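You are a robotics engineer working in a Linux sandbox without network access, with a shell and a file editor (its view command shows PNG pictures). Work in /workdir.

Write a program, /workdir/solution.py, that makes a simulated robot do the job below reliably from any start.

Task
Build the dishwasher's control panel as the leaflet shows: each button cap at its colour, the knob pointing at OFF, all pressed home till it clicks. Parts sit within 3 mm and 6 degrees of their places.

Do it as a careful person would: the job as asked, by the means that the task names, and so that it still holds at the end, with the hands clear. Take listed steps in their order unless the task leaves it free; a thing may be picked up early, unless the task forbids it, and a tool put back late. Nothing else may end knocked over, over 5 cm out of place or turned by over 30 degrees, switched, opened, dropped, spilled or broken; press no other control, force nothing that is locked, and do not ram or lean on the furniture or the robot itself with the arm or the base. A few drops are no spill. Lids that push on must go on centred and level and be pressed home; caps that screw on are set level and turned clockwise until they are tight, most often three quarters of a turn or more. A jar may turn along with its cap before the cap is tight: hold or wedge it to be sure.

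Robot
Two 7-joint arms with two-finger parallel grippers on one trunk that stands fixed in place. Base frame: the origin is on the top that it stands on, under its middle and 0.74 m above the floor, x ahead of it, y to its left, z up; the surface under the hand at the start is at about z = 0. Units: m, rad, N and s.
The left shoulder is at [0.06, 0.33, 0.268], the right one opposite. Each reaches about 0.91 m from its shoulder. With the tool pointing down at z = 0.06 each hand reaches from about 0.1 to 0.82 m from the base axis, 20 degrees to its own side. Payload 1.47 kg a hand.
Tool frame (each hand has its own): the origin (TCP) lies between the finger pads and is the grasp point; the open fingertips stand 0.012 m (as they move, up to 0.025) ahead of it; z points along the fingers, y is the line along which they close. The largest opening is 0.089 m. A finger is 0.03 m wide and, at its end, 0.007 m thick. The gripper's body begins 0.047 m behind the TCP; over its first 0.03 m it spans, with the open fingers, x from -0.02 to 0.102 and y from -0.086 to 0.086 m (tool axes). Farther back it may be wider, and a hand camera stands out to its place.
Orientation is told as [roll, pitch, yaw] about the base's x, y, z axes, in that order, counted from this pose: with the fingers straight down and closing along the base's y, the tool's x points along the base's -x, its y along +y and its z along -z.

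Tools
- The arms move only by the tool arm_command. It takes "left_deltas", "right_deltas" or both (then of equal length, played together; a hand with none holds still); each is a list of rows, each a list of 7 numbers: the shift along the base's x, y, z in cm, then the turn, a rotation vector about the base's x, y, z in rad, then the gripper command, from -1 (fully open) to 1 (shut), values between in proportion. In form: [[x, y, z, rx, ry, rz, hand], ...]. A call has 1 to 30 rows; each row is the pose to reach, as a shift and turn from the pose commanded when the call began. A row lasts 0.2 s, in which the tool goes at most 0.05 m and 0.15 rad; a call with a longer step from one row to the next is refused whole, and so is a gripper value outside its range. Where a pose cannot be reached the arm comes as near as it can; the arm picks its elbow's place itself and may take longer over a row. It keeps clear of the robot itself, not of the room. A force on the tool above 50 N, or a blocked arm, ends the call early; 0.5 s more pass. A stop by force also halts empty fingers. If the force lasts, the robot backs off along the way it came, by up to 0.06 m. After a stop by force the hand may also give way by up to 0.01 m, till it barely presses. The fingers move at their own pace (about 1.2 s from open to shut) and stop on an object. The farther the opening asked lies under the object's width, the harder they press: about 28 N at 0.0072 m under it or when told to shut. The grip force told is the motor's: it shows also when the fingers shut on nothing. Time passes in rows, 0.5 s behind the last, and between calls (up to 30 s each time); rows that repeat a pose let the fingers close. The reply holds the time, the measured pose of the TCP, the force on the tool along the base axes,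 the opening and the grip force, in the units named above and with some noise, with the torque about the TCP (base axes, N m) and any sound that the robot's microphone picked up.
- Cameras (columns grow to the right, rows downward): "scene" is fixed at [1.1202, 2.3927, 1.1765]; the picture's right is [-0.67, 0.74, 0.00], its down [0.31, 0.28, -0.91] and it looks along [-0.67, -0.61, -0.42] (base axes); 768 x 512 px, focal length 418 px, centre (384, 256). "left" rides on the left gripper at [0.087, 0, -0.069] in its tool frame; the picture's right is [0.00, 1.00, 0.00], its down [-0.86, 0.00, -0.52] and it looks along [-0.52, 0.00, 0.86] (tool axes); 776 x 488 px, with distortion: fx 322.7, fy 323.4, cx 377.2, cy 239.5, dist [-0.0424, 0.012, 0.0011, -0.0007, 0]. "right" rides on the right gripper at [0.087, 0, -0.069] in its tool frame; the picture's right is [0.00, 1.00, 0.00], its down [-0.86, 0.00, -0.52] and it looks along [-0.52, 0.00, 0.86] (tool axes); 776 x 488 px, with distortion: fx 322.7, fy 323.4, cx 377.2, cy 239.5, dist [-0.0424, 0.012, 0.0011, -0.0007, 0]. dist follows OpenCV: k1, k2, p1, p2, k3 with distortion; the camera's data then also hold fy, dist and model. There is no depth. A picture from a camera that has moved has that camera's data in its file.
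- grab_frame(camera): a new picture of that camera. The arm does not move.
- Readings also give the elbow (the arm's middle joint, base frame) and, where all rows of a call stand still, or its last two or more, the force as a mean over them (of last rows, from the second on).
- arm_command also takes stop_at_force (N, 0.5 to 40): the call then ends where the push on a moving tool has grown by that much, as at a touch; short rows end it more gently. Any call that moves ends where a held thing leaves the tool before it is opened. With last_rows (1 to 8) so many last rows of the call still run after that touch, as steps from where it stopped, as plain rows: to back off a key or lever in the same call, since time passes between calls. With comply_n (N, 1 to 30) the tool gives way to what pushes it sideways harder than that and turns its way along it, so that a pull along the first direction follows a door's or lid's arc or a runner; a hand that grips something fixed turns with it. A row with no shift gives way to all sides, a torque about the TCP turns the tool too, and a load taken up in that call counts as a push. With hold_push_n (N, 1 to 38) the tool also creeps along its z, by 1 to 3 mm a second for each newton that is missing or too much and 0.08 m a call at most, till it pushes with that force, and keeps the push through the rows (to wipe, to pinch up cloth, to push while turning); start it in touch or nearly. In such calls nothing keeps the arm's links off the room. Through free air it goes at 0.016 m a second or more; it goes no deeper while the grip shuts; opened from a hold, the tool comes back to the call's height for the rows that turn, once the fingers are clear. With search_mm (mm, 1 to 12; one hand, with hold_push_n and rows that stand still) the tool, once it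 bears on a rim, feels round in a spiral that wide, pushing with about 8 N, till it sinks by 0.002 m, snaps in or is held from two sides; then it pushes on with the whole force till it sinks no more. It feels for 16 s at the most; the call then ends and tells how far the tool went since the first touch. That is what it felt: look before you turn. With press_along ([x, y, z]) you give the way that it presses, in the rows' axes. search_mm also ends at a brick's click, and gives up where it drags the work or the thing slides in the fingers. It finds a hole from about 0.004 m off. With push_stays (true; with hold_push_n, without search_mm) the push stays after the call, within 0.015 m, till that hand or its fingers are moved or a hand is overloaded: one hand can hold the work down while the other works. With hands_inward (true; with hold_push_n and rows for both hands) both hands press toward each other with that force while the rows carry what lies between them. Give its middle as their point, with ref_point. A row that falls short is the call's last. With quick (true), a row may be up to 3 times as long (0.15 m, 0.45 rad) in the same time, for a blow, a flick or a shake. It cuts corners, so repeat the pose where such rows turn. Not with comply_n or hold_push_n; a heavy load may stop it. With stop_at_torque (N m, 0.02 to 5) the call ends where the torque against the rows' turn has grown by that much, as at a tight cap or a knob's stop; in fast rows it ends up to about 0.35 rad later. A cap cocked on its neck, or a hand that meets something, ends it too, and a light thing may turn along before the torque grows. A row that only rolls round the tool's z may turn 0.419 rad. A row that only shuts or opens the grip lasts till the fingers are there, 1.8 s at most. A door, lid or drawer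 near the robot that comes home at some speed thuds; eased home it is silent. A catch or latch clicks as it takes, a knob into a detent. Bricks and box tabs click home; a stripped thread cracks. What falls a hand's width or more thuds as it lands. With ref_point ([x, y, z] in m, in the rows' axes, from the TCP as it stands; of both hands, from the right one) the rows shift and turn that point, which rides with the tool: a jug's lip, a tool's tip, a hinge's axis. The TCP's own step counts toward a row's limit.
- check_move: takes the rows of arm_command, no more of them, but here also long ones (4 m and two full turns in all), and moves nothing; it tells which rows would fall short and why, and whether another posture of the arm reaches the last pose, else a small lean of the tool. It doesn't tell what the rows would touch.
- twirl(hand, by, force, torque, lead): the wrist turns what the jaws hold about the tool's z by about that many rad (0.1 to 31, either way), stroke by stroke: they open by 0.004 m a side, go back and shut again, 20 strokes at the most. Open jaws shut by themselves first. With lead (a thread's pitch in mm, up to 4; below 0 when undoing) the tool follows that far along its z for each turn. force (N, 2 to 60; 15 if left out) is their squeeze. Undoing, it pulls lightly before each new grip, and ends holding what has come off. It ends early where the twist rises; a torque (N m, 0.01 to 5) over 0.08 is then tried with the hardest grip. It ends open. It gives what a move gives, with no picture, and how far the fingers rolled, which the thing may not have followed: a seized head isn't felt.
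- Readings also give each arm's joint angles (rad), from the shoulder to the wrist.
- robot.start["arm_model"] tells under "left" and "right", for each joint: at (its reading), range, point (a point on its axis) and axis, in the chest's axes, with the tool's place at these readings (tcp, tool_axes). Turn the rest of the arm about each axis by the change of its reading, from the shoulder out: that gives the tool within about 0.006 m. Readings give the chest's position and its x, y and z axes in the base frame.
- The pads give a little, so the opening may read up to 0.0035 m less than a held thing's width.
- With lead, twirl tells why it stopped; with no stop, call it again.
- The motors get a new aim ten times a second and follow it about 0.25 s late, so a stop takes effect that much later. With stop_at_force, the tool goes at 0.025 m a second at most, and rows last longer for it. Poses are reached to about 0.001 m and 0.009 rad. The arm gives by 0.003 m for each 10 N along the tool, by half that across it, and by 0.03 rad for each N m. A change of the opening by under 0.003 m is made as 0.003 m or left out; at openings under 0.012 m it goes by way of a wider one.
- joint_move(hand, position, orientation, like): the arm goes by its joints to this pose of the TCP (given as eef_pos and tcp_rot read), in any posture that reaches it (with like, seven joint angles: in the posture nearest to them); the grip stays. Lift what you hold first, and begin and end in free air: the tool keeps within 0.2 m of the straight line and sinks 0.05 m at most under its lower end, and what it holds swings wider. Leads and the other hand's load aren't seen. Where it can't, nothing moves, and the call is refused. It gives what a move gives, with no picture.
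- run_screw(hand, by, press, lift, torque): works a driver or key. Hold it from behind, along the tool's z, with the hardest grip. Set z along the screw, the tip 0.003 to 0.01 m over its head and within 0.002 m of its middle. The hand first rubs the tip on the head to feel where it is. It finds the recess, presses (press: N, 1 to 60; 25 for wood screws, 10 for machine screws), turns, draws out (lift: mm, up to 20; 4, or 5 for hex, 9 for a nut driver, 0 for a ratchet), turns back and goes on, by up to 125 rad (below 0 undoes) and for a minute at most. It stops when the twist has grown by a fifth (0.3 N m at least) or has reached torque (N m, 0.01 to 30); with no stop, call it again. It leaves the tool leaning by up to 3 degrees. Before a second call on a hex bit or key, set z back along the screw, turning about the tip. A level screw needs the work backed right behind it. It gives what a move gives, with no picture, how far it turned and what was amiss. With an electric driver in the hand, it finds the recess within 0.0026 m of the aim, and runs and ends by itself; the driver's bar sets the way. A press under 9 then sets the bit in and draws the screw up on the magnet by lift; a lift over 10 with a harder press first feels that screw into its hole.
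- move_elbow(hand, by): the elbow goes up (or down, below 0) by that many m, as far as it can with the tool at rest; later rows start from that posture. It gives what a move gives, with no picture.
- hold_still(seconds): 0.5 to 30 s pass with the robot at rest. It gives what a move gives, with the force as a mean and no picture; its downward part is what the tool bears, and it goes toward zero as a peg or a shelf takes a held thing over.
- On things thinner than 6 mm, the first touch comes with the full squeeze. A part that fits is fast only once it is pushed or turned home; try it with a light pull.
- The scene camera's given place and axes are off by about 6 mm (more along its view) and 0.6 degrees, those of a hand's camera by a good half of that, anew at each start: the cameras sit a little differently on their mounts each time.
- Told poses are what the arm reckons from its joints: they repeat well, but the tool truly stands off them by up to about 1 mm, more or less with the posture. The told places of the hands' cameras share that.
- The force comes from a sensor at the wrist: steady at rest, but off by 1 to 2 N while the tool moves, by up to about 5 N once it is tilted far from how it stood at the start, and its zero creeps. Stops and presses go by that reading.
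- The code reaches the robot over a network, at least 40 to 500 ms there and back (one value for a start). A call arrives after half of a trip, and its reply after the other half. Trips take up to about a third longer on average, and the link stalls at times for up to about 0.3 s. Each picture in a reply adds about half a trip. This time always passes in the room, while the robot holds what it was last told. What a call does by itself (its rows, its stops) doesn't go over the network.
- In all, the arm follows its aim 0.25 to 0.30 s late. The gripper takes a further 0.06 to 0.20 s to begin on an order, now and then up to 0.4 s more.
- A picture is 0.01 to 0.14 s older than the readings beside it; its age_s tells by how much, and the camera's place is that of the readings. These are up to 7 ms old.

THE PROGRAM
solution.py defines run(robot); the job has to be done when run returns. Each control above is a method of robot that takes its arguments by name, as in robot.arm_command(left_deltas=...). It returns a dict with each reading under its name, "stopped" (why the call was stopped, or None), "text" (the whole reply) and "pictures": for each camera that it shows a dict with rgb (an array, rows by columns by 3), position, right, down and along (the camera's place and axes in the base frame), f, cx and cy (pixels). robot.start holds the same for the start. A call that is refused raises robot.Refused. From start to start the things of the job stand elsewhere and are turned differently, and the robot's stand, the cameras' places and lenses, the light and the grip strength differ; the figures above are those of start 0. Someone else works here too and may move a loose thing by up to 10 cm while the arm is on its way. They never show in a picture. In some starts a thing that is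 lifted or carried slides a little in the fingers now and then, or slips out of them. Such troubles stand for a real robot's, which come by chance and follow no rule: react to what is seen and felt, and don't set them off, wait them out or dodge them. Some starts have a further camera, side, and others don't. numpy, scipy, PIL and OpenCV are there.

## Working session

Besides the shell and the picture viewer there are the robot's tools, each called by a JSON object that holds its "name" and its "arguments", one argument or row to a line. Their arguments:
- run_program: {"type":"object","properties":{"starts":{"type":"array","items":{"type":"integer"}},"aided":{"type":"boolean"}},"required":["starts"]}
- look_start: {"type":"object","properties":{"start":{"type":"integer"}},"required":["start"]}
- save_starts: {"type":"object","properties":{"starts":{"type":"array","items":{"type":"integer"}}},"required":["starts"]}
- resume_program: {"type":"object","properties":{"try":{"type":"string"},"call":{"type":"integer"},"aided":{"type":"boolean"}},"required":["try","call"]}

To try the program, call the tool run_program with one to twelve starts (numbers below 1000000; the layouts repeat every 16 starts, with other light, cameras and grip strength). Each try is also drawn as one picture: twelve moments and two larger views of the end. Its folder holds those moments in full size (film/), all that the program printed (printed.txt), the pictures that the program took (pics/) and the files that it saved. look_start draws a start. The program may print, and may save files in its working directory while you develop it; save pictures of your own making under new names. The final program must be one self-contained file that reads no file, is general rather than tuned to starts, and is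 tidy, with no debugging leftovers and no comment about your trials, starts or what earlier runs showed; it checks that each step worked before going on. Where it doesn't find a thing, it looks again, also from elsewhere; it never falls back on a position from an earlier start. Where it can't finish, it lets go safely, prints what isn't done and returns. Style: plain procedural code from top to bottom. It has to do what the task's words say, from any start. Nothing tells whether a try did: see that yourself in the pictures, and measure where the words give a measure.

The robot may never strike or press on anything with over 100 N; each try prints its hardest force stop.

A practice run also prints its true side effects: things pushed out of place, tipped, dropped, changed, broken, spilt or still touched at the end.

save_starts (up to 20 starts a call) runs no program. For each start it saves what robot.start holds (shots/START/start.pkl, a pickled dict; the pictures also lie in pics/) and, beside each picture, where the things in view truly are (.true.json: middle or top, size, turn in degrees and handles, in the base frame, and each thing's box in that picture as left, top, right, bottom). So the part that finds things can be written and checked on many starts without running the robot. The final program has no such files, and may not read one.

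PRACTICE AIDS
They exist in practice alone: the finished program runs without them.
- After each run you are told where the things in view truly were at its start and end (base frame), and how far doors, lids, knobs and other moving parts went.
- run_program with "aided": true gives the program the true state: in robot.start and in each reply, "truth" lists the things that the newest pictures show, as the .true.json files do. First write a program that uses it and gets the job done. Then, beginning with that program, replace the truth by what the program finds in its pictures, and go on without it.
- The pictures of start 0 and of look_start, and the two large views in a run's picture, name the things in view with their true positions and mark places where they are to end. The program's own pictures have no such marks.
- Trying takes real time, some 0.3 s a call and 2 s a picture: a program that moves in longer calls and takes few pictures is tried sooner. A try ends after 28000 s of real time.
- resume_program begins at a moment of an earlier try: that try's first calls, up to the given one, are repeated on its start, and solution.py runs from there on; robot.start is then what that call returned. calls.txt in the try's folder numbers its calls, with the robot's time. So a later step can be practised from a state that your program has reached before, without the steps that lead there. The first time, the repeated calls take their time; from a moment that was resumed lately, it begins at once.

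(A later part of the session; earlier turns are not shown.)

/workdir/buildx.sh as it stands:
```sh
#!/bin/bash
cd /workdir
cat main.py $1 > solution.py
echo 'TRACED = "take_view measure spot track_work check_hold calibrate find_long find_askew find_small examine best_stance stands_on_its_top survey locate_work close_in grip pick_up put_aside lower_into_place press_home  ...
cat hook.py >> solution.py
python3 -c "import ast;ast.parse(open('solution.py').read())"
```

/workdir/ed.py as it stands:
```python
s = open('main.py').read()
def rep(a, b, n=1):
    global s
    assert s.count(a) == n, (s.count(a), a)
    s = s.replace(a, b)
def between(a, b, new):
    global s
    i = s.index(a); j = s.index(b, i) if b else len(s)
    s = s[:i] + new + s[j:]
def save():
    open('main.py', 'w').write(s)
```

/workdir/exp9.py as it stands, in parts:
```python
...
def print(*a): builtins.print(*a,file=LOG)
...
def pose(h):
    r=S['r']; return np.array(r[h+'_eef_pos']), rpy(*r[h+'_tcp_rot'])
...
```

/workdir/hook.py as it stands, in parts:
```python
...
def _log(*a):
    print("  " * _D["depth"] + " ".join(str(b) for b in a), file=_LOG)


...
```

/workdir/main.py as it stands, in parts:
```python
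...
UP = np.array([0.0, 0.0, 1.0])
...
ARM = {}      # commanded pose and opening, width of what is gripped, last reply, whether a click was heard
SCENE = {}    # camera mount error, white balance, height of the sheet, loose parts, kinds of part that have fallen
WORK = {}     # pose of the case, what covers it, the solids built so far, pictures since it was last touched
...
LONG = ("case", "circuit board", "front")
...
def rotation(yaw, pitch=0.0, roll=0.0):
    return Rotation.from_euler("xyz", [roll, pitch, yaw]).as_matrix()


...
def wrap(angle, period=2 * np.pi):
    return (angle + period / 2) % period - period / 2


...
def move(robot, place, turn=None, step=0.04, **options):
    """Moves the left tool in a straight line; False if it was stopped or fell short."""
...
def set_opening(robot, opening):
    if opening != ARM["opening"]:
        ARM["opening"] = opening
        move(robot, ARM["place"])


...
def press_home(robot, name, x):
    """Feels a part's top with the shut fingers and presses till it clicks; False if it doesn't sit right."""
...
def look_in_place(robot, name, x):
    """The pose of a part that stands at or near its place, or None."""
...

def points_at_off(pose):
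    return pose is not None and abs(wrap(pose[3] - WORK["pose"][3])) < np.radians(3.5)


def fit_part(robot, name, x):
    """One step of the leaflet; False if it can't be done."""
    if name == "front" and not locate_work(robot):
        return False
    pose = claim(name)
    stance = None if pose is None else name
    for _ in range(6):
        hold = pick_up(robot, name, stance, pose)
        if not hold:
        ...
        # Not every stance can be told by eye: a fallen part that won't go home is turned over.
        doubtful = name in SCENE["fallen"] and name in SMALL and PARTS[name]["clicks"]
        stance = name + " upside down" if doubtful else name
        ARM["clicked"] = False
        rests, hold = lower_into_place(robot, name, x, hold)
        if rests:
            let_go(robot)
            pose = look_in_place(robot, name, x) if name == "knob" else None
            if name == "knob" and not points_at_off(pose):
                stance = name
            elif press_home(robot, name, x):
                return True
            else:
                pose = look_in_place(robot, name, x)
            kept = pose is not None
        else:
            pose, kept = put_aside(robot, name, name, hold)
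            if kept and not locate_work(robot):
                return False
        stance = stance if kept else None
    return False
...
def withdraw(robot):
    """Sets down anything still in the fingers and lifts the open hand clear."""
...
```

```bash
cd /workdir && python3 - <<'E'
from ed import *
between('def points_at_off','def fit_part','''def points_at_off(pose, degrees):
    return pose is not None and abs(wrap(pose[3] - WORK["pose"][3])) < np.radians(degrees)


''')
rep('not points_at_off(pose):','not points_at_off(pose, 3.5):')
rep('''            elif press_home(robot, name, x):
                return True
''','''            elif press_home(robot, name, x):
                return name != "knob" or points_at_off(look_in_place(robot, name, x), 6)
''')
save()
E
cat > exp13.py <<'E'


_lower, _fit, _INJ = lower_into_place, fit_part, {}


def lower_into_place(robot, name, x, hold):
    if name != "stem" or (name, x) in _INJ:
        return _lower(robot, name, x, hold)
    rng = _INJ.setdefault("rng", np.random.default_rng(int(abs(robot.start["pictures"]["scene"]["position"][0]) * 1e6)))
    _INJ[name, x] = 1
    down, lean, side = rng.uniform(0, 0.04), rng.normal(0, 0.12), rng.normal(0, 0.002, 3) * (1, 1, 0)
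    _log("INJECT", name, round(down, 3), round(lean, 2))
    start, turn = ARM["place"].copy(), ARM["turn"]
    move(robot, start - down * UP + side, rotation(0, -lean) @ turn)
    set_opening(robot, ARM["width"] + 0.01)
    move(robot, start, turn)
    set_opening(robot, 0)
    return False, hold


def fit_part(robot, name, x):
    if name not in ("circuit board", "stem"):
        SCENE["loose"] = [(k, p) for k, p in SCENE["loose"]]
        return name not in LONG
    done = _fit(robot, name, x)
    if not done:
        print("FAILED", name, x)
        withdraw(robot)
    return True
E
./buildx.sh exp13.py
```

```text
(no output)
```

{"name": "run_program", "arguments": {
  "starts": [0,1,4,5,6,7,8],
  "aided": true
}}

```text
start 0: the program ran to its end; ended at 1229 s after 692 calls; force stops 0; side effects: none; picture: runs/020_start0/film.png
truly, at the start (base frame, m): panel case middle [0.53, 0.185, 0.027], turned 180.0 degrees; circuit board middle [0.53, 0.305, 0.019], turned 180.0 degrees; light guide middle [0.815, 0.24, 0.023], turned 180.0 degrees; button stem middle [0.75, 0.16, 0.026], turned 180.0 degrees; button stem middle [0.795, 0.16, 0.026], turned 180.0 degrees; button stem middle [0.84, 0.16, 0.026], turned 180.0 degrees; dial shaft middle [0.305, 0.16, 0.027], turned 180.0 degrees; relay middle [0.76, 0.31, 0.018], turned 180.0 degrees; relay middle [0.81, 0.31, 0.018], turned 180.0 degrees; buzzer middle [0.76, 0.24, 0.017], turned 180.0 degrees; panel front middle [0.53, 0.055, 0.022], turned 180.0 degrees; red button cap middle [0.263, 0.31, 0.015], turned 180.0 degrees; yellow button cap middle [0.211, 0.31, 0.015], turned 180.0 degrees; green button cap middle [0.315, 0.31, 0.015], turned 180.0 degrees; programme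 knob middle [0.28, 0.235, 0.018], turned 180.0 degrees; control panel leaflet middle [0.557, -0.155, 0.133], turned -179.0 degrees
truly, at the end (base frame, m): panel case middle [0.53, 0.185, 0.027], turned -180.0 degrees; circuit board middle [0.531, 0.185, 0.031], turned -180.0 degrees; light guide middle [0.815, 0.24, 0.023], turned 180.0 degrees; button stem middle [0.745, 0.159, 0.026], turned 179.0 degrees; button stem middle [0.487, 0.185, 0.04], turned -180.0 degrees; button stem middle [0.433, 0.184, 0.04], turned 73.0 degrees; relay middle [0.76, 0.31, 0.018], turned 180.0 degrees; relay middle [0.81, 0.31, 0.018], turned 180.0 degrees; buzzer middle [0.76, 0.24, 0.017], turned 180.0 degrees; panel front middle [0.53, 0.055, 0.022], turned -180.0 degrees; red button cap middle [0.263, 0.31, 0.015], turned 180.0 degrees; green button cap middle [0.315, 0.31, 0.015], turned 180.0 degrees; programme knob middle [0.28, 0.235, 0.018], turned 180.0 degrees; control panel board middle [0.53, 0.18, 0.009], turned -180.0 degrees; control panel leaflet middle [0.54, -0.234, 0.133], turned 168.0 degrees
FAILED stem -71
Not done: front, red cap, yellow cap, green cap, knob.

start 1: the program ran to its end; ended at 477 s after 308 calls; force stops 0; side effects: none; picture: runs/020_start1/film.png
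truly, at the start (base frame, m): panel case middle [0.53, 0.185, 0.027], turned -180.0 degrees; circuit board middle [0.53, 0.305, 0.019], turned -180.0 degrees; light guide middle [0.815, 0.24, 0.023], turned -180.0 degrees; button stem middle [0.75, 0.16, 0.026], turned -180.0 degrees; button stem middle [0.795, 0.16, 0.026], turned -180.0 degrees; button stem middle [0.84, 0.16, 0.026], turned -180.0 degrees; dial shaft middle [0.305, 0.16, 0.027], turned -180.0 degrees; relay middle [0.76, 0.31, 0.018], turned -180.0 degrees; relay middle [0.81, 0.31, 0.018], turned -180.0 degrees; buzzer middle [0.76, 0.24, 0.017], turned -180.0 degrees; panel front middle [0.53, 0.055, 0.022], turned -180.0 degrees; red button cap middle [0.263, 0.31, 0.015], turned -180.0 degrees; yellow button cap middle [0.211, 0.31, 0.015], turned -180.0 degrees; green button cap middle [0.315, 0.31, 0.015], turned -180.0 degrees; programme knob middle [0.28, 0.235, 0.018], turned -180.0 degrees; control panel leaflet middle [0.462, -0.147, 0.133], turned -176.0 degrees
truly, at the end (base frame, m): panel case middle [0.53, 0.185, 0.027], turned -180.0 degrees; circuit board middle [0.53, 0.184, 0.031], turned -180.0 degrees; light guide middle [0.815, 0.24, 0.023], turned -180.0 degrees; button stem middle [0.486, 0.184, 0.04], turned 165.0 degrees; button stem middle [0.46, 0.184, 0.04], turned 106.0 degrees; button stem middle [0.432, 0.184, 0.04], turned 72.0 degrees; relay middle [0.76, 0.31, 0.018], turned -180.0 degrees; relay middle [0.81, 0.31, 0.018], turned -180.0 degrees; buzzer middle [0.76, 0.24, 0.017], turned -180.0 degrees; panel front middle [0.53, 0.055, 0.022], turned -180.0 degrees; red button cap middle [0.263, 0.31, 0.015], turned -180.0 degrees; green button cap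 middle [0.315, 0.31, 0.015], turned -180.0 degrees; programme knob middle [0.28, 0.235, 0.018], turned -180.0 degrees; control panel board middle [0.53, 0.18, 0.009], turned -180.0 degrees; control panel leaflet middle [0.462, -0.147, 0.133], turned -176.0 degrees
Not done: front, red cap, yellow cap, green cap, knob.

start 4: the program ran to its end; ended at 611 s after 410 calls; force stops 0; side effects: none; picture: runs/020_start4/film.png
truly, at the start (base frame, m): panel case middle [0.53, 0.185, 0.027], turned 180.0 degrees; circuit board middle [0.53, 0.305, 0.019], turned 180.0 degrees; light guide middle [0.815, 0.24, 0.023], turned 180.0 degrees; button stem middle [0.75, 0.16, 0.026], turned 180.0 degrees; button stem middle [0.795, 0.16, 0.026], turned 180.0 degrees; button stem middle [0.84, 0.16, 0.026], turned 180.0 degrees; dial shaft middle [0.305, 0.16, 0.027], turned 180.0 degrees; relay middle [0.76, 0.31, 0.018], turned 180.0 degrees; relay middle [0.81, 0.31, 0.018], turned 180.0 degrees; buzzer middle [0.76, 0.24, 0.017], turned 180.0 degrees; panel front middle [0.53, 0.055, 0.022], turned 180.0 degrees; red button cap middle [0.263, 0.31, 0.015], turned 180.0 degrees; yellow button cap middle [0.211, 0.31, 0.015], turned 180.0 degrees; green button cap middle [0.315, 0.31, 0.015], turned 180.0 degrees; programme knob middle [0.28, 0.235, 0.018], turned 180.0 degrees; control panel leaflet middle [0.616, -0.165, 0.133], turned 173.0 degrees
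truly, at the end (base frame, m): panel case middle [0.526, 0.185, 0.027], turned 180.0 degrees; circuit board middle [0.527, 0.184, 0.031], turned 180.0 degrees; light guide middle [0.815, 0.24, 0.023], turned 180.0 degrees; button stem middle [0.456, 0.184, 0.04], turned -75.0 degrees; button stem middle [0.854, 0.037, 0.015], turned -61.0 degrees; button stem middle [0.43, 0.184, 0.04], turned 163.0 degrees; dial shaft middle [0.305, 0.16, 0.027], turned 180.0 degrees; relay middle [0.76, 0.31, 0.018], turned 180.0 degrees; relay middle [0.81, 0.31, 0.018], turned 180.0 degrees; buzzer middle [0.76, 0.24, 0.017], turned 180.0 degrees; panel front middle [0.53, 0.055, 0.022], turned 180.0 degrees; red button cap middle [0.263, 0.31, 0.015], turned 180.0 degrees; yellow button cap middle [0.211, 0.31, 0.015], turned 180.0 degrees; green button cap middle [0.315, 0.31, 0.015], turned 180.0 degrees; programme knob middle [0.28, 0.235, 0.018], turned 180.0 degrees; control panel board middle [0.53, 0.18, 0.009], turned 180.0 degrees
FAILED stem -44
Not done: front, red cap, yellow cap, green cap, knob.

start 5: the program ran to its end; ended at 407 s after 286 calls; force stops 0; side effects: none; picture: runs/020_start5/film.png
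truly, at the start (base frame, m): panel case middle [0.53, 0.185, 0.027], turned 180.0 degrees; circuit board middle [0.53, 0.305, 0.019], turned 180.0 degrees; light guide middle [0.815, 0.24, 0.023], turned 180.0 degrees; button stem middle [0.75, 0.16, 0.026], turned 180.0 degrees; button stem middle [0.795, 0.16, 0.026], turned 180.0 degrees; button stem middle [0.84, 0.16, 0.026], turned 180.0 degrees; dial shaft middle [0.305, 0.16, 0.027], turned 180.0 degrees; relay middle [0.76, 0.31, 0.018], turned 180.0 degrees; relay middle [0.81, 0.31, 0.018], turned 180.0 degrees; buzzer middle [0.76, 0.24, 0.017], turned 180.0 degrees; panel front middle [0.53, 0.055, 0.022], turned 180.0 degrees; red button cap middle [0.263, 0.31, 0.015], turned 180.0 degrees; yellow button cap middle [0.211, 0.31, 0.015], turned 180.0 degrees; green button cap middle [0.315, 0.31, 0.015], turned 180.0 degrees; programme knob middle [0.28, 0.235, 0.018], turned 180.0 degrees; control panel leaflet middle [0.572, -0.149, 0.133], turned 177.0 degrees
truly, at the end (base frame, m): panel case middle [0.53, 0.184, 0.027], turned 180.0 degrees; circuit board middle [0.531, 0.184, 0.031], turned 180.0 degrees; light guide middle [0.815, 0.24, 0.023], turned 180.0 degrees; button stem middle [0.487, 0.184, 0.04], turned 75.0 degrees; button stem middle [0.461, 0.185, 0.04], turned -175.0 degrees; button stem middle [0.434, 0.185, 0.04], turned 165.0 degrees; dial shaft middle [0.305, 0.16, 0.027], turned 180.0 degrees; relay middle [0.76, 0.31, 0.018], turned 180.0 degrees; relay middle [0.81, 0.31, 0.018], turned 180.0 degrees; buzzer middle [0.76, 0.24, 0.017], turned 180.0 degrees; panel front middle [0.53, 0.055, 0.022], turned 180.0 degrees; red button cap middle [0.263, 0.31, 0.015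], turned 180.0 degrees; yellow button cap middle [0.211, 0.31, 0.015], turned 180.0 degrees; green button cap middle [0.315, 0.31, 0.015], turned 180.0 degrees; programme knob middle [0.28, 0.235, 0.018], turned 180.0 degrees; control panel board middle [0.53, 0.18, 0.009], turned 180.0 degrees
Not done: front, red cap, yellow cap, green cap, knob.

start 6: the program ran to its end; ended at 559 s after 366 calls; force stops 0; side effects: none; picture: runs/020_start6/film.png
truly, at the start (base frame, m): panel case middle [0.53, 0.185, 0.027], turned -180.0 degrees; circuit board middle [0.53, 0.305, 0.019], turned -180.0 degrees; light guide middle [0.815, 0.24, 0.023], turned -180.0 degrees; button stem middle [0.75, 0.16, 0.026], turned -180.0 degrees; button stem middle [0.795, 0.16, 0.026], turned -180.0 degrees; button stem middle [0.84, 0.16, 0.026], turned -180.0 degrees; dial shaft middle [0.305, 0.16, 0.027], turned -180.0 degrees; relay middle [0.76, 0.31, 0.018], turned -180.0 degrees; relay middle [0.81, 0.31, 0.018], turned -180.0 degrees; buzzer middle [0.76, 0.24, 0.017], turned -180.0 degrees; panel front middle [0.53, 0.055, 0.022], turned -180.0 degrees; red button cap middle [0.263, 0.31, 0.015], turned -180.0 degrees; yellow button cap middle [0.211, 0.31, 0.015], turned -180.0 degrees; green button cap middle [0.315, 0.31, 0.015], turned -180.0 degrees; programme knob middle [0.28, 0.235, 0.018], turned -180.0 degrees; control panel leaflet middle [0.651, -0.155, 0.133], turned 173.0 degrees
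truly, at the end (base frame, m): panel case middle [0.53, 0.185, 0.027], turned -180.0 degrees; circuit board middle [0.531, 0.185, 0.031], turned -180.0 degrees; light guide middle [0.815, 0.24, 0.023], turned -180.0 degrees; button stem middle [0.486, 0.184, 0.04], turned -179.0 degrees; button stem middle [0.914, 0.106, 0.015], turned -44.0 degrees; dial shaft middle [0.305, 0.16, 0.027], turned -180.0 degrees; relay middle [0.76, 0.31, 0.018], turned -180.0 degrees; relay middle [0.81, 0.31, 0.018], turned -180.0 degrees; buzzer middle [0.76, 0.24, 0.017], turned -180.0 degrees; panel front middle [0.53, 0.055, 0.022], turned -180.0 degrees; green button cap middle [0.315, 0.31, 0.015], turned -180.0 degrees; programme knob middle [0.28, 0.235, 0.018], turned -180.0 degrees; control panel leaflet middle [0.651, -0.155, 0.133], turned 173.0 degrees; control panel board middle [0.53, 0.18, 0.009], turned -180.0 degrees
FAILED stem -98
Not done: front, red cap, yellow cap, green cap, knob.

start 7: the program ran to its end; ended at 674 s after 400 calls; force stops 0; side effects: none; picture: runs/020_start7/film.png
truly, at the start (base frame, m): panel case middle [0.53, 0.185, 0.027], turned 180.0 degrees; circuit board middle [0.53, 0.305, 0.019], turned 180.0 degrees; light guide middle [0.815, 0.24, 0.023], turned 180.0 degrees; button stem middle [0.75, 0.16, 0.026], turned 180.0 degrees; button stem middle [0.795, 0.16, 0.026], turned 180.0 degrees; button stem middle [0.84, 0.16, 0.026], turned 180.0 degrees; dial shaft middle [0.305, 0.16, 0.027], turned 180.0 degrees; relay middle [0.76, 0.31, 0.018], turned 180.0 degrees; relay middle [0.81, 0.31, 0.018], turned 180.0 degrees; panel front middle [0.53, 0.055, 0.022], turned 180.0 degrees; red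 button cap middle [0.263, 0.31, 0.015], turned 180.0 degrees; yellow button cap middle [0.211, 0.31, 0.015], turned 180.0 degrees; green button cap middle [0.315, 0.31, 0.015], turned 180.0 degrees; programme knob middle [0.28, 0.235, 0.018], turned 180.0 degrees; control panel leaflet middle [0.566, -0.167, 0.133], turned 175.0 degrees; control panel board middle [0.53, 0.18, 0.009], turned 180.0 degrees
truly, at the end (base frame, m): panel case middle [0.53, 0.185, 0.027], turned -180.0 degrees; circuit board middle [0.531, 0.185, 0.031], turned -180.0 degrees; light guide middle [0.82, 0.24, 0.023], turned 179.0 degrees; button stem middle [0.487, 0.185, 0.04], turned -40.0 degrees; button stem middle [0.433, 0.184, 0.04], turned -75.0 degrees; button stem middle [0.892, 0.056, 0.015], turned 110.0 degrees; dial shaft middle [0.305, 0.16, 0.027], turned 180.0 degrees; relay middle [0.76, 0.31, 0.018], turned 180.0 degrees; relay middle [0.81, 0.31, 0.018], turned 180.0 degrees; buzzer middle [0.76, 0.24, 0.017], turned 180.0 degrees; panel front middle [0.53, 0.055, 0.022], turned 180.0 degrees; red button cap middle [0.263, 0.31, 0.015], turned 180.0 degrees; yellow button cap middle [0.211, 0.31, 0.015], turned 180.0 degrees; green button cap middle [0.315, 0.31, 0.015], turned 180.0 degrees; programme knob middle [0.28, 0.235, 0.018], turned 180.0 degrees; control panel board middle [0.53, 0.18, 0.009], turned 180.0 degrees
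FAILED stem -71
Not done: front, red cap, yellow cap, green cap, knob.

start 8: the program ran to its end; ended at 1077 s after 616 calls; force stops 0; side effects: none; picture: runs/020_start8/film.png
truly, at the start (base frame, m): panel case middle [0.53, 0.185, 0.027], turned 180.0 degrees; circuit board middle [0.53, 0.305, 0.019], turned 180.0 degrees; light guide middle [0.815, 0.24, 0.023], turned 180.0 degrees; button stem middle [0.75, 0.16, 0.026], turned 180.0 degrees; button stem middle [0.795, 0.16, 0.026], turned 180.0 degrees; button stem middle [0.84, 0.16, 0.026], turned 180.0 degrees; dial shaft middle [0.305, 0.16, 0.027], turned 180.0 degrees; relay middle [0.76, 0.31, 0.018], turned 180.0 degrees; relay middle [0.81, 0.31, 0.018], turned 180.0 degrees; buzzer middle [0.76, 0.24, 0.017], turned 180.0 degrees; panel front middle [0.53, 0.055, 0.022], turned 180.0 degrees; red button cap middle [0.263, 0.31, 0.015], turned 180.0 degrees; green button cap middle [0.315, 0.31, 0.015], turned 180.0 degrees; programme knob middle [0.28, 0.235, 0.018], turned 180.0 degrees; control panel leaflet middle [0.587, -0.163, 0.133], turned -179.0 degrees; control panel board middle [0.53, 0.18, 0.009], turned 180.0 degrees
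truly, at the end (base frame, m): panel case middle [0.53, 0.185, 0.027], turned 180.0 degrees; circuit board middle [0.531, 0.185, 0.031], turned 180.0 degrees; light guide middle [0.821, 0.244, 0.023], turned -179.0 degrees; button stem middle [0.487, 0.185, 0.04], turned 162.0 degrees; button stem middle [0.46, 0.186, 0.04], turned 74.0 degrees; button stem middle [0.432, 0.185, 0.04], turned 75.0 degrees; dial shaft middle [0.305, 0.16, 0.027], turned -180.0 degrees; relay middle [0.76, 0.31, 0.018], turned -180.0 degrees; relay middle [0.81, 0.31, 0.018], turned -180.0 degrees; buzzer middle [0.76, 0.24, 0.017], turned -180.0 degrees; panel front middle [0.53, 0.055, 0.022], turned -180.0 degrees; red button cap middle [0.263, 0.31, 0.015], turned -180.0 degrees; green button cap middle [0.315, 0.31, 0.015], turned -180.0 degrees; programme knob middle [0.28, 0.235, 0.018], turned -180.0 degrees; control panel board middle [0.53, 0.18, 0.009], turned 180.0 degrees; control panel leaflet middle [0.587, -0.163, 0.133], turned -179.0 degrees
Not done: front, red cap, yellow cap, green cap, knob.
```

```bash
cd /workdir && ls && python3 summ.py runs/020* | head -200
```

```text
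build.sh
buildx.sh
cal.pkl
crop.py
dv.py
ed.py
edit1.py
edit2.py
edit3.py
ex.pkl
exp10.py
exp11.py
exp12.py
exp13.py
exp6.py
exp8.py
exp9.py
fake.py
fin.py
fit1.py
geo.py
hook.py
kin.py
lib0.py
looked.py
m1.npy
main.py
main_v1.py
main_v2.py
main_v3.py
main_v4.py
main_v5.py
main_v6.py
models.py
mont.py
pics
runs
shots
slides.py
solution.py
start0
summ.py
t1.py
t10.py
t11.py
t12.py
t13.py
t14.py
t15.py
t16.py
t17.py
t18.py
t19.py
t2.py
t20.py
t21.py
t22.py
t23.py
t24.pkl
t24.py
t25.py
t26.py
t27.py
t28.py
t29.py
t3.py
t30.py
t31.py
t32.py
t33.py
t34.py
t35.py
t4.py
t5.py
t6.py
t7.py
t8.py
t9.py
ta.py
tl.py
tr.py
vis.py
z.png
020_start0 #692 t1229 FAILED stem -71
Not done: front, red cap, yellow cap, green cap, knob.
     INJECT stem 0.017 -0.11
     stem, -44: L125 put_aside  = [P(748.7 159.2 9.9 y0.0 p0.0), False]
     stem, -44: L140 examine  = None
     stem, -44: L150 examine  = None
     stem, -44: L162 examine  = None
     stem, -44: L172 examine  = None
     stem, -44: L182 examine  = None
     stem, -44: L192 examine  = None
     stem, -44: L202 examine  = None
     stem, -44: L212 examine  = None
     stem, -44: L222 examine  = None
     stem, -44: L235 examine  = None
     stem, -44: L245 examine  = None
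     stem, -44: L257 examine  = None
     stem, -44: L269 examine  = None
     stem, -44: L279 examine  = None
     stem, -44: L289 examine  = None
     stem, -44: L299 examine  = None
     stem, -44: L309 examine  = None
     stem, -44: L319 examine  = None
     stem, -44: L332 examine  = None
     stem, -44: L342 examine  = None
     stem, -44: L352 examine  = None
     stem, -44: L365 examine  = None
     stem, -44: L375 examine  = None
     stem, -44: L385 examine  = None
     stem, -44: L397 examine  = None
     stem, -44: L407 examine  = None
     stem, -44: L417 examine  = None
     stem, -44: L435 find_small  = [stem, P(794.2 159.1 9.9 y0.0 p0.0)]
     stem, -71: L486 close_in  = None
     stem, -71: L501 examine  = None
     stem, -71: L513 examine  = None
     stem, -71: L525 examine  = None
     stem, -71: L535 examine  = None
     stem, -71: L547 examine  = None
     stem, -71: L559 examine  = None
     stem, -71: L569 examine  = None
     stem, -71: L579 examine  = None
     stem, -71: L592 examine  = None
     stem, -71: L602 examine  = None
     stem, -71: L612 examine  = None
     stem, -71: L622 examine  = None
     stem, -71: L632 examine  = None
     stem, -71: L642 examine  = None
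     stem, -71: L652 examine  = None
     stem, -71: L662 examine  = None
     stem, -71: L675 examine  = None
     stem, -71: L685 examine  = None
     stem, -71: L695 examine  = None
     stem, -71: L705 examine  = None
     stem, -71: L718 examine  = None
     stem, -71: L728 examine  = None
     stem, -71: L738 examine  = None
     stem, -71: L748 examine  = None
     stem, -71: L758 examine  = None
     stem, -71: L772 examine  = None
     stem, -71: L782 examine  = None
     stem, -71: L807 examine  = None
     stem, -71: L820 examine  = None
     stem, -71: L830 examine  = None
     stem, -71: L842 examine  = None
     stem, -71: L855 examine  = None
     stem, -71: L870 examine  = None
     stem, -71: L884 examine  = None
     stem, -71: L899 find_small  = [stem lying, P(374.6 90.5 9.9 y-0.2 p0.0)]
     stem, -71: L910 grip  = None
     stem, -71: L925 examine  = None
     stem, -71: L935 examine  = None
     stem, -71: L953 examine  = None
     stem, -71: L966 examine  = None
     stem, -71: L976 examine  = None
     stem, -71: L988 examine  = None
     stem, -71: L998 examine  = None
     stem, -71: L1008 examine  = None
     stem, -71: L1020 examine  = None
     stem, -71: L1034 find_small  = [stem, P(305.3 162.8 9.9 y0.0 p0.0)]
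     stem, -71: #444 t807 arm 1  (309.9 177.3 49.6) F [-0.3, 0.2, 0.0] o0.0  stopped in row 1 (left hand): the held thing left the tool;
     stem, -71: L1051 grip  = None
     stem, -71: L1066 examine  = None
     stem, -71: L1076 examine  = None
     stem, -71: L1086 examine  = None
     stem, -71: L1096 examine  = None
     stem, -71: L1106 examine  = None
     stem, -71: L1116 examine  = None
     stem, -71: L1126 examine  = None
     stem, -71: L1136 examine  = None
     stem, -71: L1146 examine  = None
     stem, -71: L1156 examine  = None
     stem, -71: L1169 examine  = None
     stem, -71: L1179 examine  = None
     stem, -71: L1189 examine  = None
     stem, -71: L1201 examine  = None
     stem, -71: L1211 examine  = None
     stem, -71: L1221 examine  = None
     stem, -71: L1234 examine  = None
     stem, -71: L1244 examine  = None
     stem, -71: L1259 examine  = None
     stem, -71: L1271 examine  = None
     stem, -71: L1281 examine  = None
     stem, -71: L1291 examine  = None
     stem, -71: L1301 examine  = None
     stem, -71: L1316 examine  = None
     stem, -71: L1326 examine  = None
     stem, -71: L1336 examine  = None
     stem, -71: L1351 examine  = None
     stem, -71: L1361 examine  = None
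     stem, -71: L1380 examine  = None
     stem, -71: L1392 examine  = None
     stem, -71: L1402 examine  = None
     stem, -71: L1412 examine  = None
     stem, -71: L1424 examine  = None
     stem, -71: L1425 find_small  = None
     stem, -71: L1426 pick_up  = None
     INJECT stem 0.007 -0.03
     stem, -98: L1454 put_aside  = [P(839.9 157.3 9.9 y0.0 p0.0), False]
     stem, -98: L1470 find_small  = [stem lying, P(881.5 203.6 9.9 y151.3 p0.0)]
     stem, -98: L1495 put_aside  = [P(599.9 320.3 9.9 y0.0 p0.0), True]
     stem, -98: L1496 tip_over [, stem lying, P(599.9 320.3 9.9 y0.0 p0.0)]
     stem, -98: L1525 find_small  = [stem, P(601.2 320.9 9.9 y0.0 p0.0)]
     front, 0: L1574 fit_part  = False
020_start1 #308 t477 Not done: front, red cap, yellow cap, green cap, knob.
     INJECT stem 0.039 -0.14
     stem, -44: L124 put_aside  = [P(750.5 161.6 10.0 y0.0 p0.0), False]
     stem, -44: L139 examine  = None
     stem, -44: L149 examine  = None
     stem, -44: L161 find_small  = [stem lying, P(725.4 239.2 10.0 y34.7 p0.0)]
     stem, -44: L184 put_aside  = [P(600.2 321.7 10.0 y-0.0 p0.0), True]
     stem, -44: L185 tip_over [, stem lying, P(600.2 321.7 10.0 y-0.0 p0.0)]
     stem, -44: L214 find_small  = [stem, P(599.8 322.0 10.0 y0.0 p0.0)]
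     INJECT stem 0.011 0.19
     stem, -71: L286 put_aside  = [P(794.6 162.1 10.0 y0.0 p0.0), False]
     stem, -71: L302 find_small  = [stem lying, P(769.9 154.6 10.0 y88.1 p0.0)]
     stem, -71: L327 put_aside  = [P(600.5 321.7 10.0 y0.0 p0.0), True]
     stem, -71: L328 tip_over [, stem lying, P(600.5 321.7 10.0 y0.0 p0.0)]
     stem, -71: L359 find_small  = [stem, P(601.0 321.1 10.0 y0.0 p0.0)]
     stem, -71: L394 7N #216 t335 arm 6 7 (460.5 186.1 64.4) F [0.2, 0.2
     INJECT stem 0.013 -0.2
     stem, -98: L431 put_aside  = [P(840.8 161.8 10.0 y0.0 p0.0), False]
     stem, -98: L447 find_small  = [stem lying, P(874.0 59.5 10.0 y10.0 p0.0)]
     stem, -98: L469 put_aside  = [P(600.2 321.2 10.0 y0.0 p0.0), True]
     stem, -98: L470 tip_over [, stem lying, P(600.2 321.2 10.0 y0.0 p0.0)]
     stem, -98: L499 find_small  = [stem, P(601.2 320.5 10.0 y0.0 p0.0)]
     front, 0: L548 fit_part  = False
020_start4 #410 t611 FAILED stem -44
Not done: front, red cap, yellow cap, green cap, knob.
     circuit board, 0: L86 7N #41 t69 arm 9 7 (548.7 185.0 51.3) F [0.3, -0.3,
     INJECT stem 0.031 0.05
     stem, -44: L136 put_aside  = [P(751.0 160.8 9.2 y0.0 p0.0), False]
     stem, -44: L152 find_small  = [stem lying, P(712.5 180.6 9.2 y72.0 p0.0)]
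     stem, -44: L165 grip  = None
     stem, -44: L181 find_small  = [stem lying, P(712.9 180.5 9.2 y70.9 p0.0)]
     stem, -44: L196 grip  = None
     stem, -44: L212 find_small  = [stem lying, P(712.9 180.2 9.2 y71.2 p0.0)]
     stem, -44: L224 grip  = None
     stem, -44: L240 find_small  = [stem lying, P(712.6 180.5 9.2 y71.2 p0.0)]
     stem, -44: L251 grip  = None
     stem, -44: L267 find_small  = [stem lying, P(712.6 180.4 9.2 y70.3 p0.0)]
     stem, -44: L282 grip  = None
     stem, -44: L298 find_small  = [stem lying, P(712.9 180.4 9.2 y69.7 p0.0)]
     stem, -44: L309 grip  = None
     stem, -44: L325 find_small  = [stem lying, P(712.9 180.3 9.2 y71.0 p0.0)]
     stem, -44: L339 grip  = None
     stem, -44: L355 find_small  = [stem lying, P(712.8 180.2 9.2 y72.5 p0.0)]
     stem, -44: L366 grip  = None
     stem, -44: L382 find_small  = [stem lying, P(712.8 180.3 9.2 y72.7 p0.0)]
     stem, -44: L393 grip  = None
     stem, -44: L409 find_small  = [stem lying, P(712.8 180.3 9.2 y72.4 p0.0)]
     stem, -44: L421 grip  = None
     stem, -44: L422 pick_up  = None
     INJECT stem 0.024 0.05
     stem, -71: L450 put_aside  = [P(795.3 161.0 9.2 y0.0 p0.0), False]
     stem, -71: L466 find_small  = [stem lying, P(712.8 180.5 9.2 y72.2 p0.0)]
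     stem, -71: L487 put_aside  = [P(600.2 321.1 9.2 y0.0 p0.0), True]
     stem, -71: L488 tip_over [, stem lying, P(600.2 321.1 9.2 y0.0 p0.0)]
     stem, -71: L519 find_small  = [stem, P(600.8 321.7 9.2 y0.0 p0.0)]
     INJECT stem 0.032 0.11
     stem, -98: L593 put_aside  = [P(840.0 160.9 9.2 y0.0 p0.0), False]
     stem, -98: L609 find_small  = [stem lying, P(776.8 193.1 9.2 y83.9 p0.0)]
     stem, -98: #340 t508 arm 5 5 (599.7 314.8 69.7) F [0.2, -0.1, -1.0] o0.0  stopped in row 4 (left hand): the held thing left the tool;
     stem, -98: L630 put_aside  = [P(599.7 320.6 9.2 y-0.0 p0.0), False]
     stem, -98: L646 find_small  = [stem lying, P(604.9 322.6 9.2 y170.1 p0.0)]
     stem, -98: L667 put_aside  = [P(599.9 321.2 9.2 y0.0 p0.0), True]
     stem, -98: L668 tip_over [, stem lying, P(599.9 321.2 9.2 y0.0 p0.0)]
     stem, -98: L701 find_small  = [stem, P(598.7 321.3 9.2 y0.0 p0.0)]
     front, 0: L742 fit_part  = False
020_start5 #286 t407 Not done: front, red cap, yellow cap, green cap, knob.
     circuit board, 0: L83 7N #38 t62 arm 8 7 (549.3 183.5 50.6) F [0.3, 0.0, 
     INJECT stem 0.017 0.08
     stem, -44: L132 put_aside  = [P(751.0 159.7 8.9 y0.0 p0.0), False]
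     stem, -44: L147 examine  = None
     stem, -44: L157 examine  = None
     stem, -44: L167 examine  = None
     stem, -44: L178 find_small  = [stem lying, P(771.4 71.8 8.9 y24.9 p0.0)]
     stem, -44: L199 put_aside  = [P(600.2 319.6 8.9 y0.0 p0.0), True]
     stem, -44: L200 tip_over [, stem lying, P(600.2 319.6 8.9 y0.0 p0.0)]
     stem, -44: L233 find_small  = [stem, P(599.3 319.4 8.9 y0.0 p0.0)]
     INJECT stem 0.034 -0.13
```

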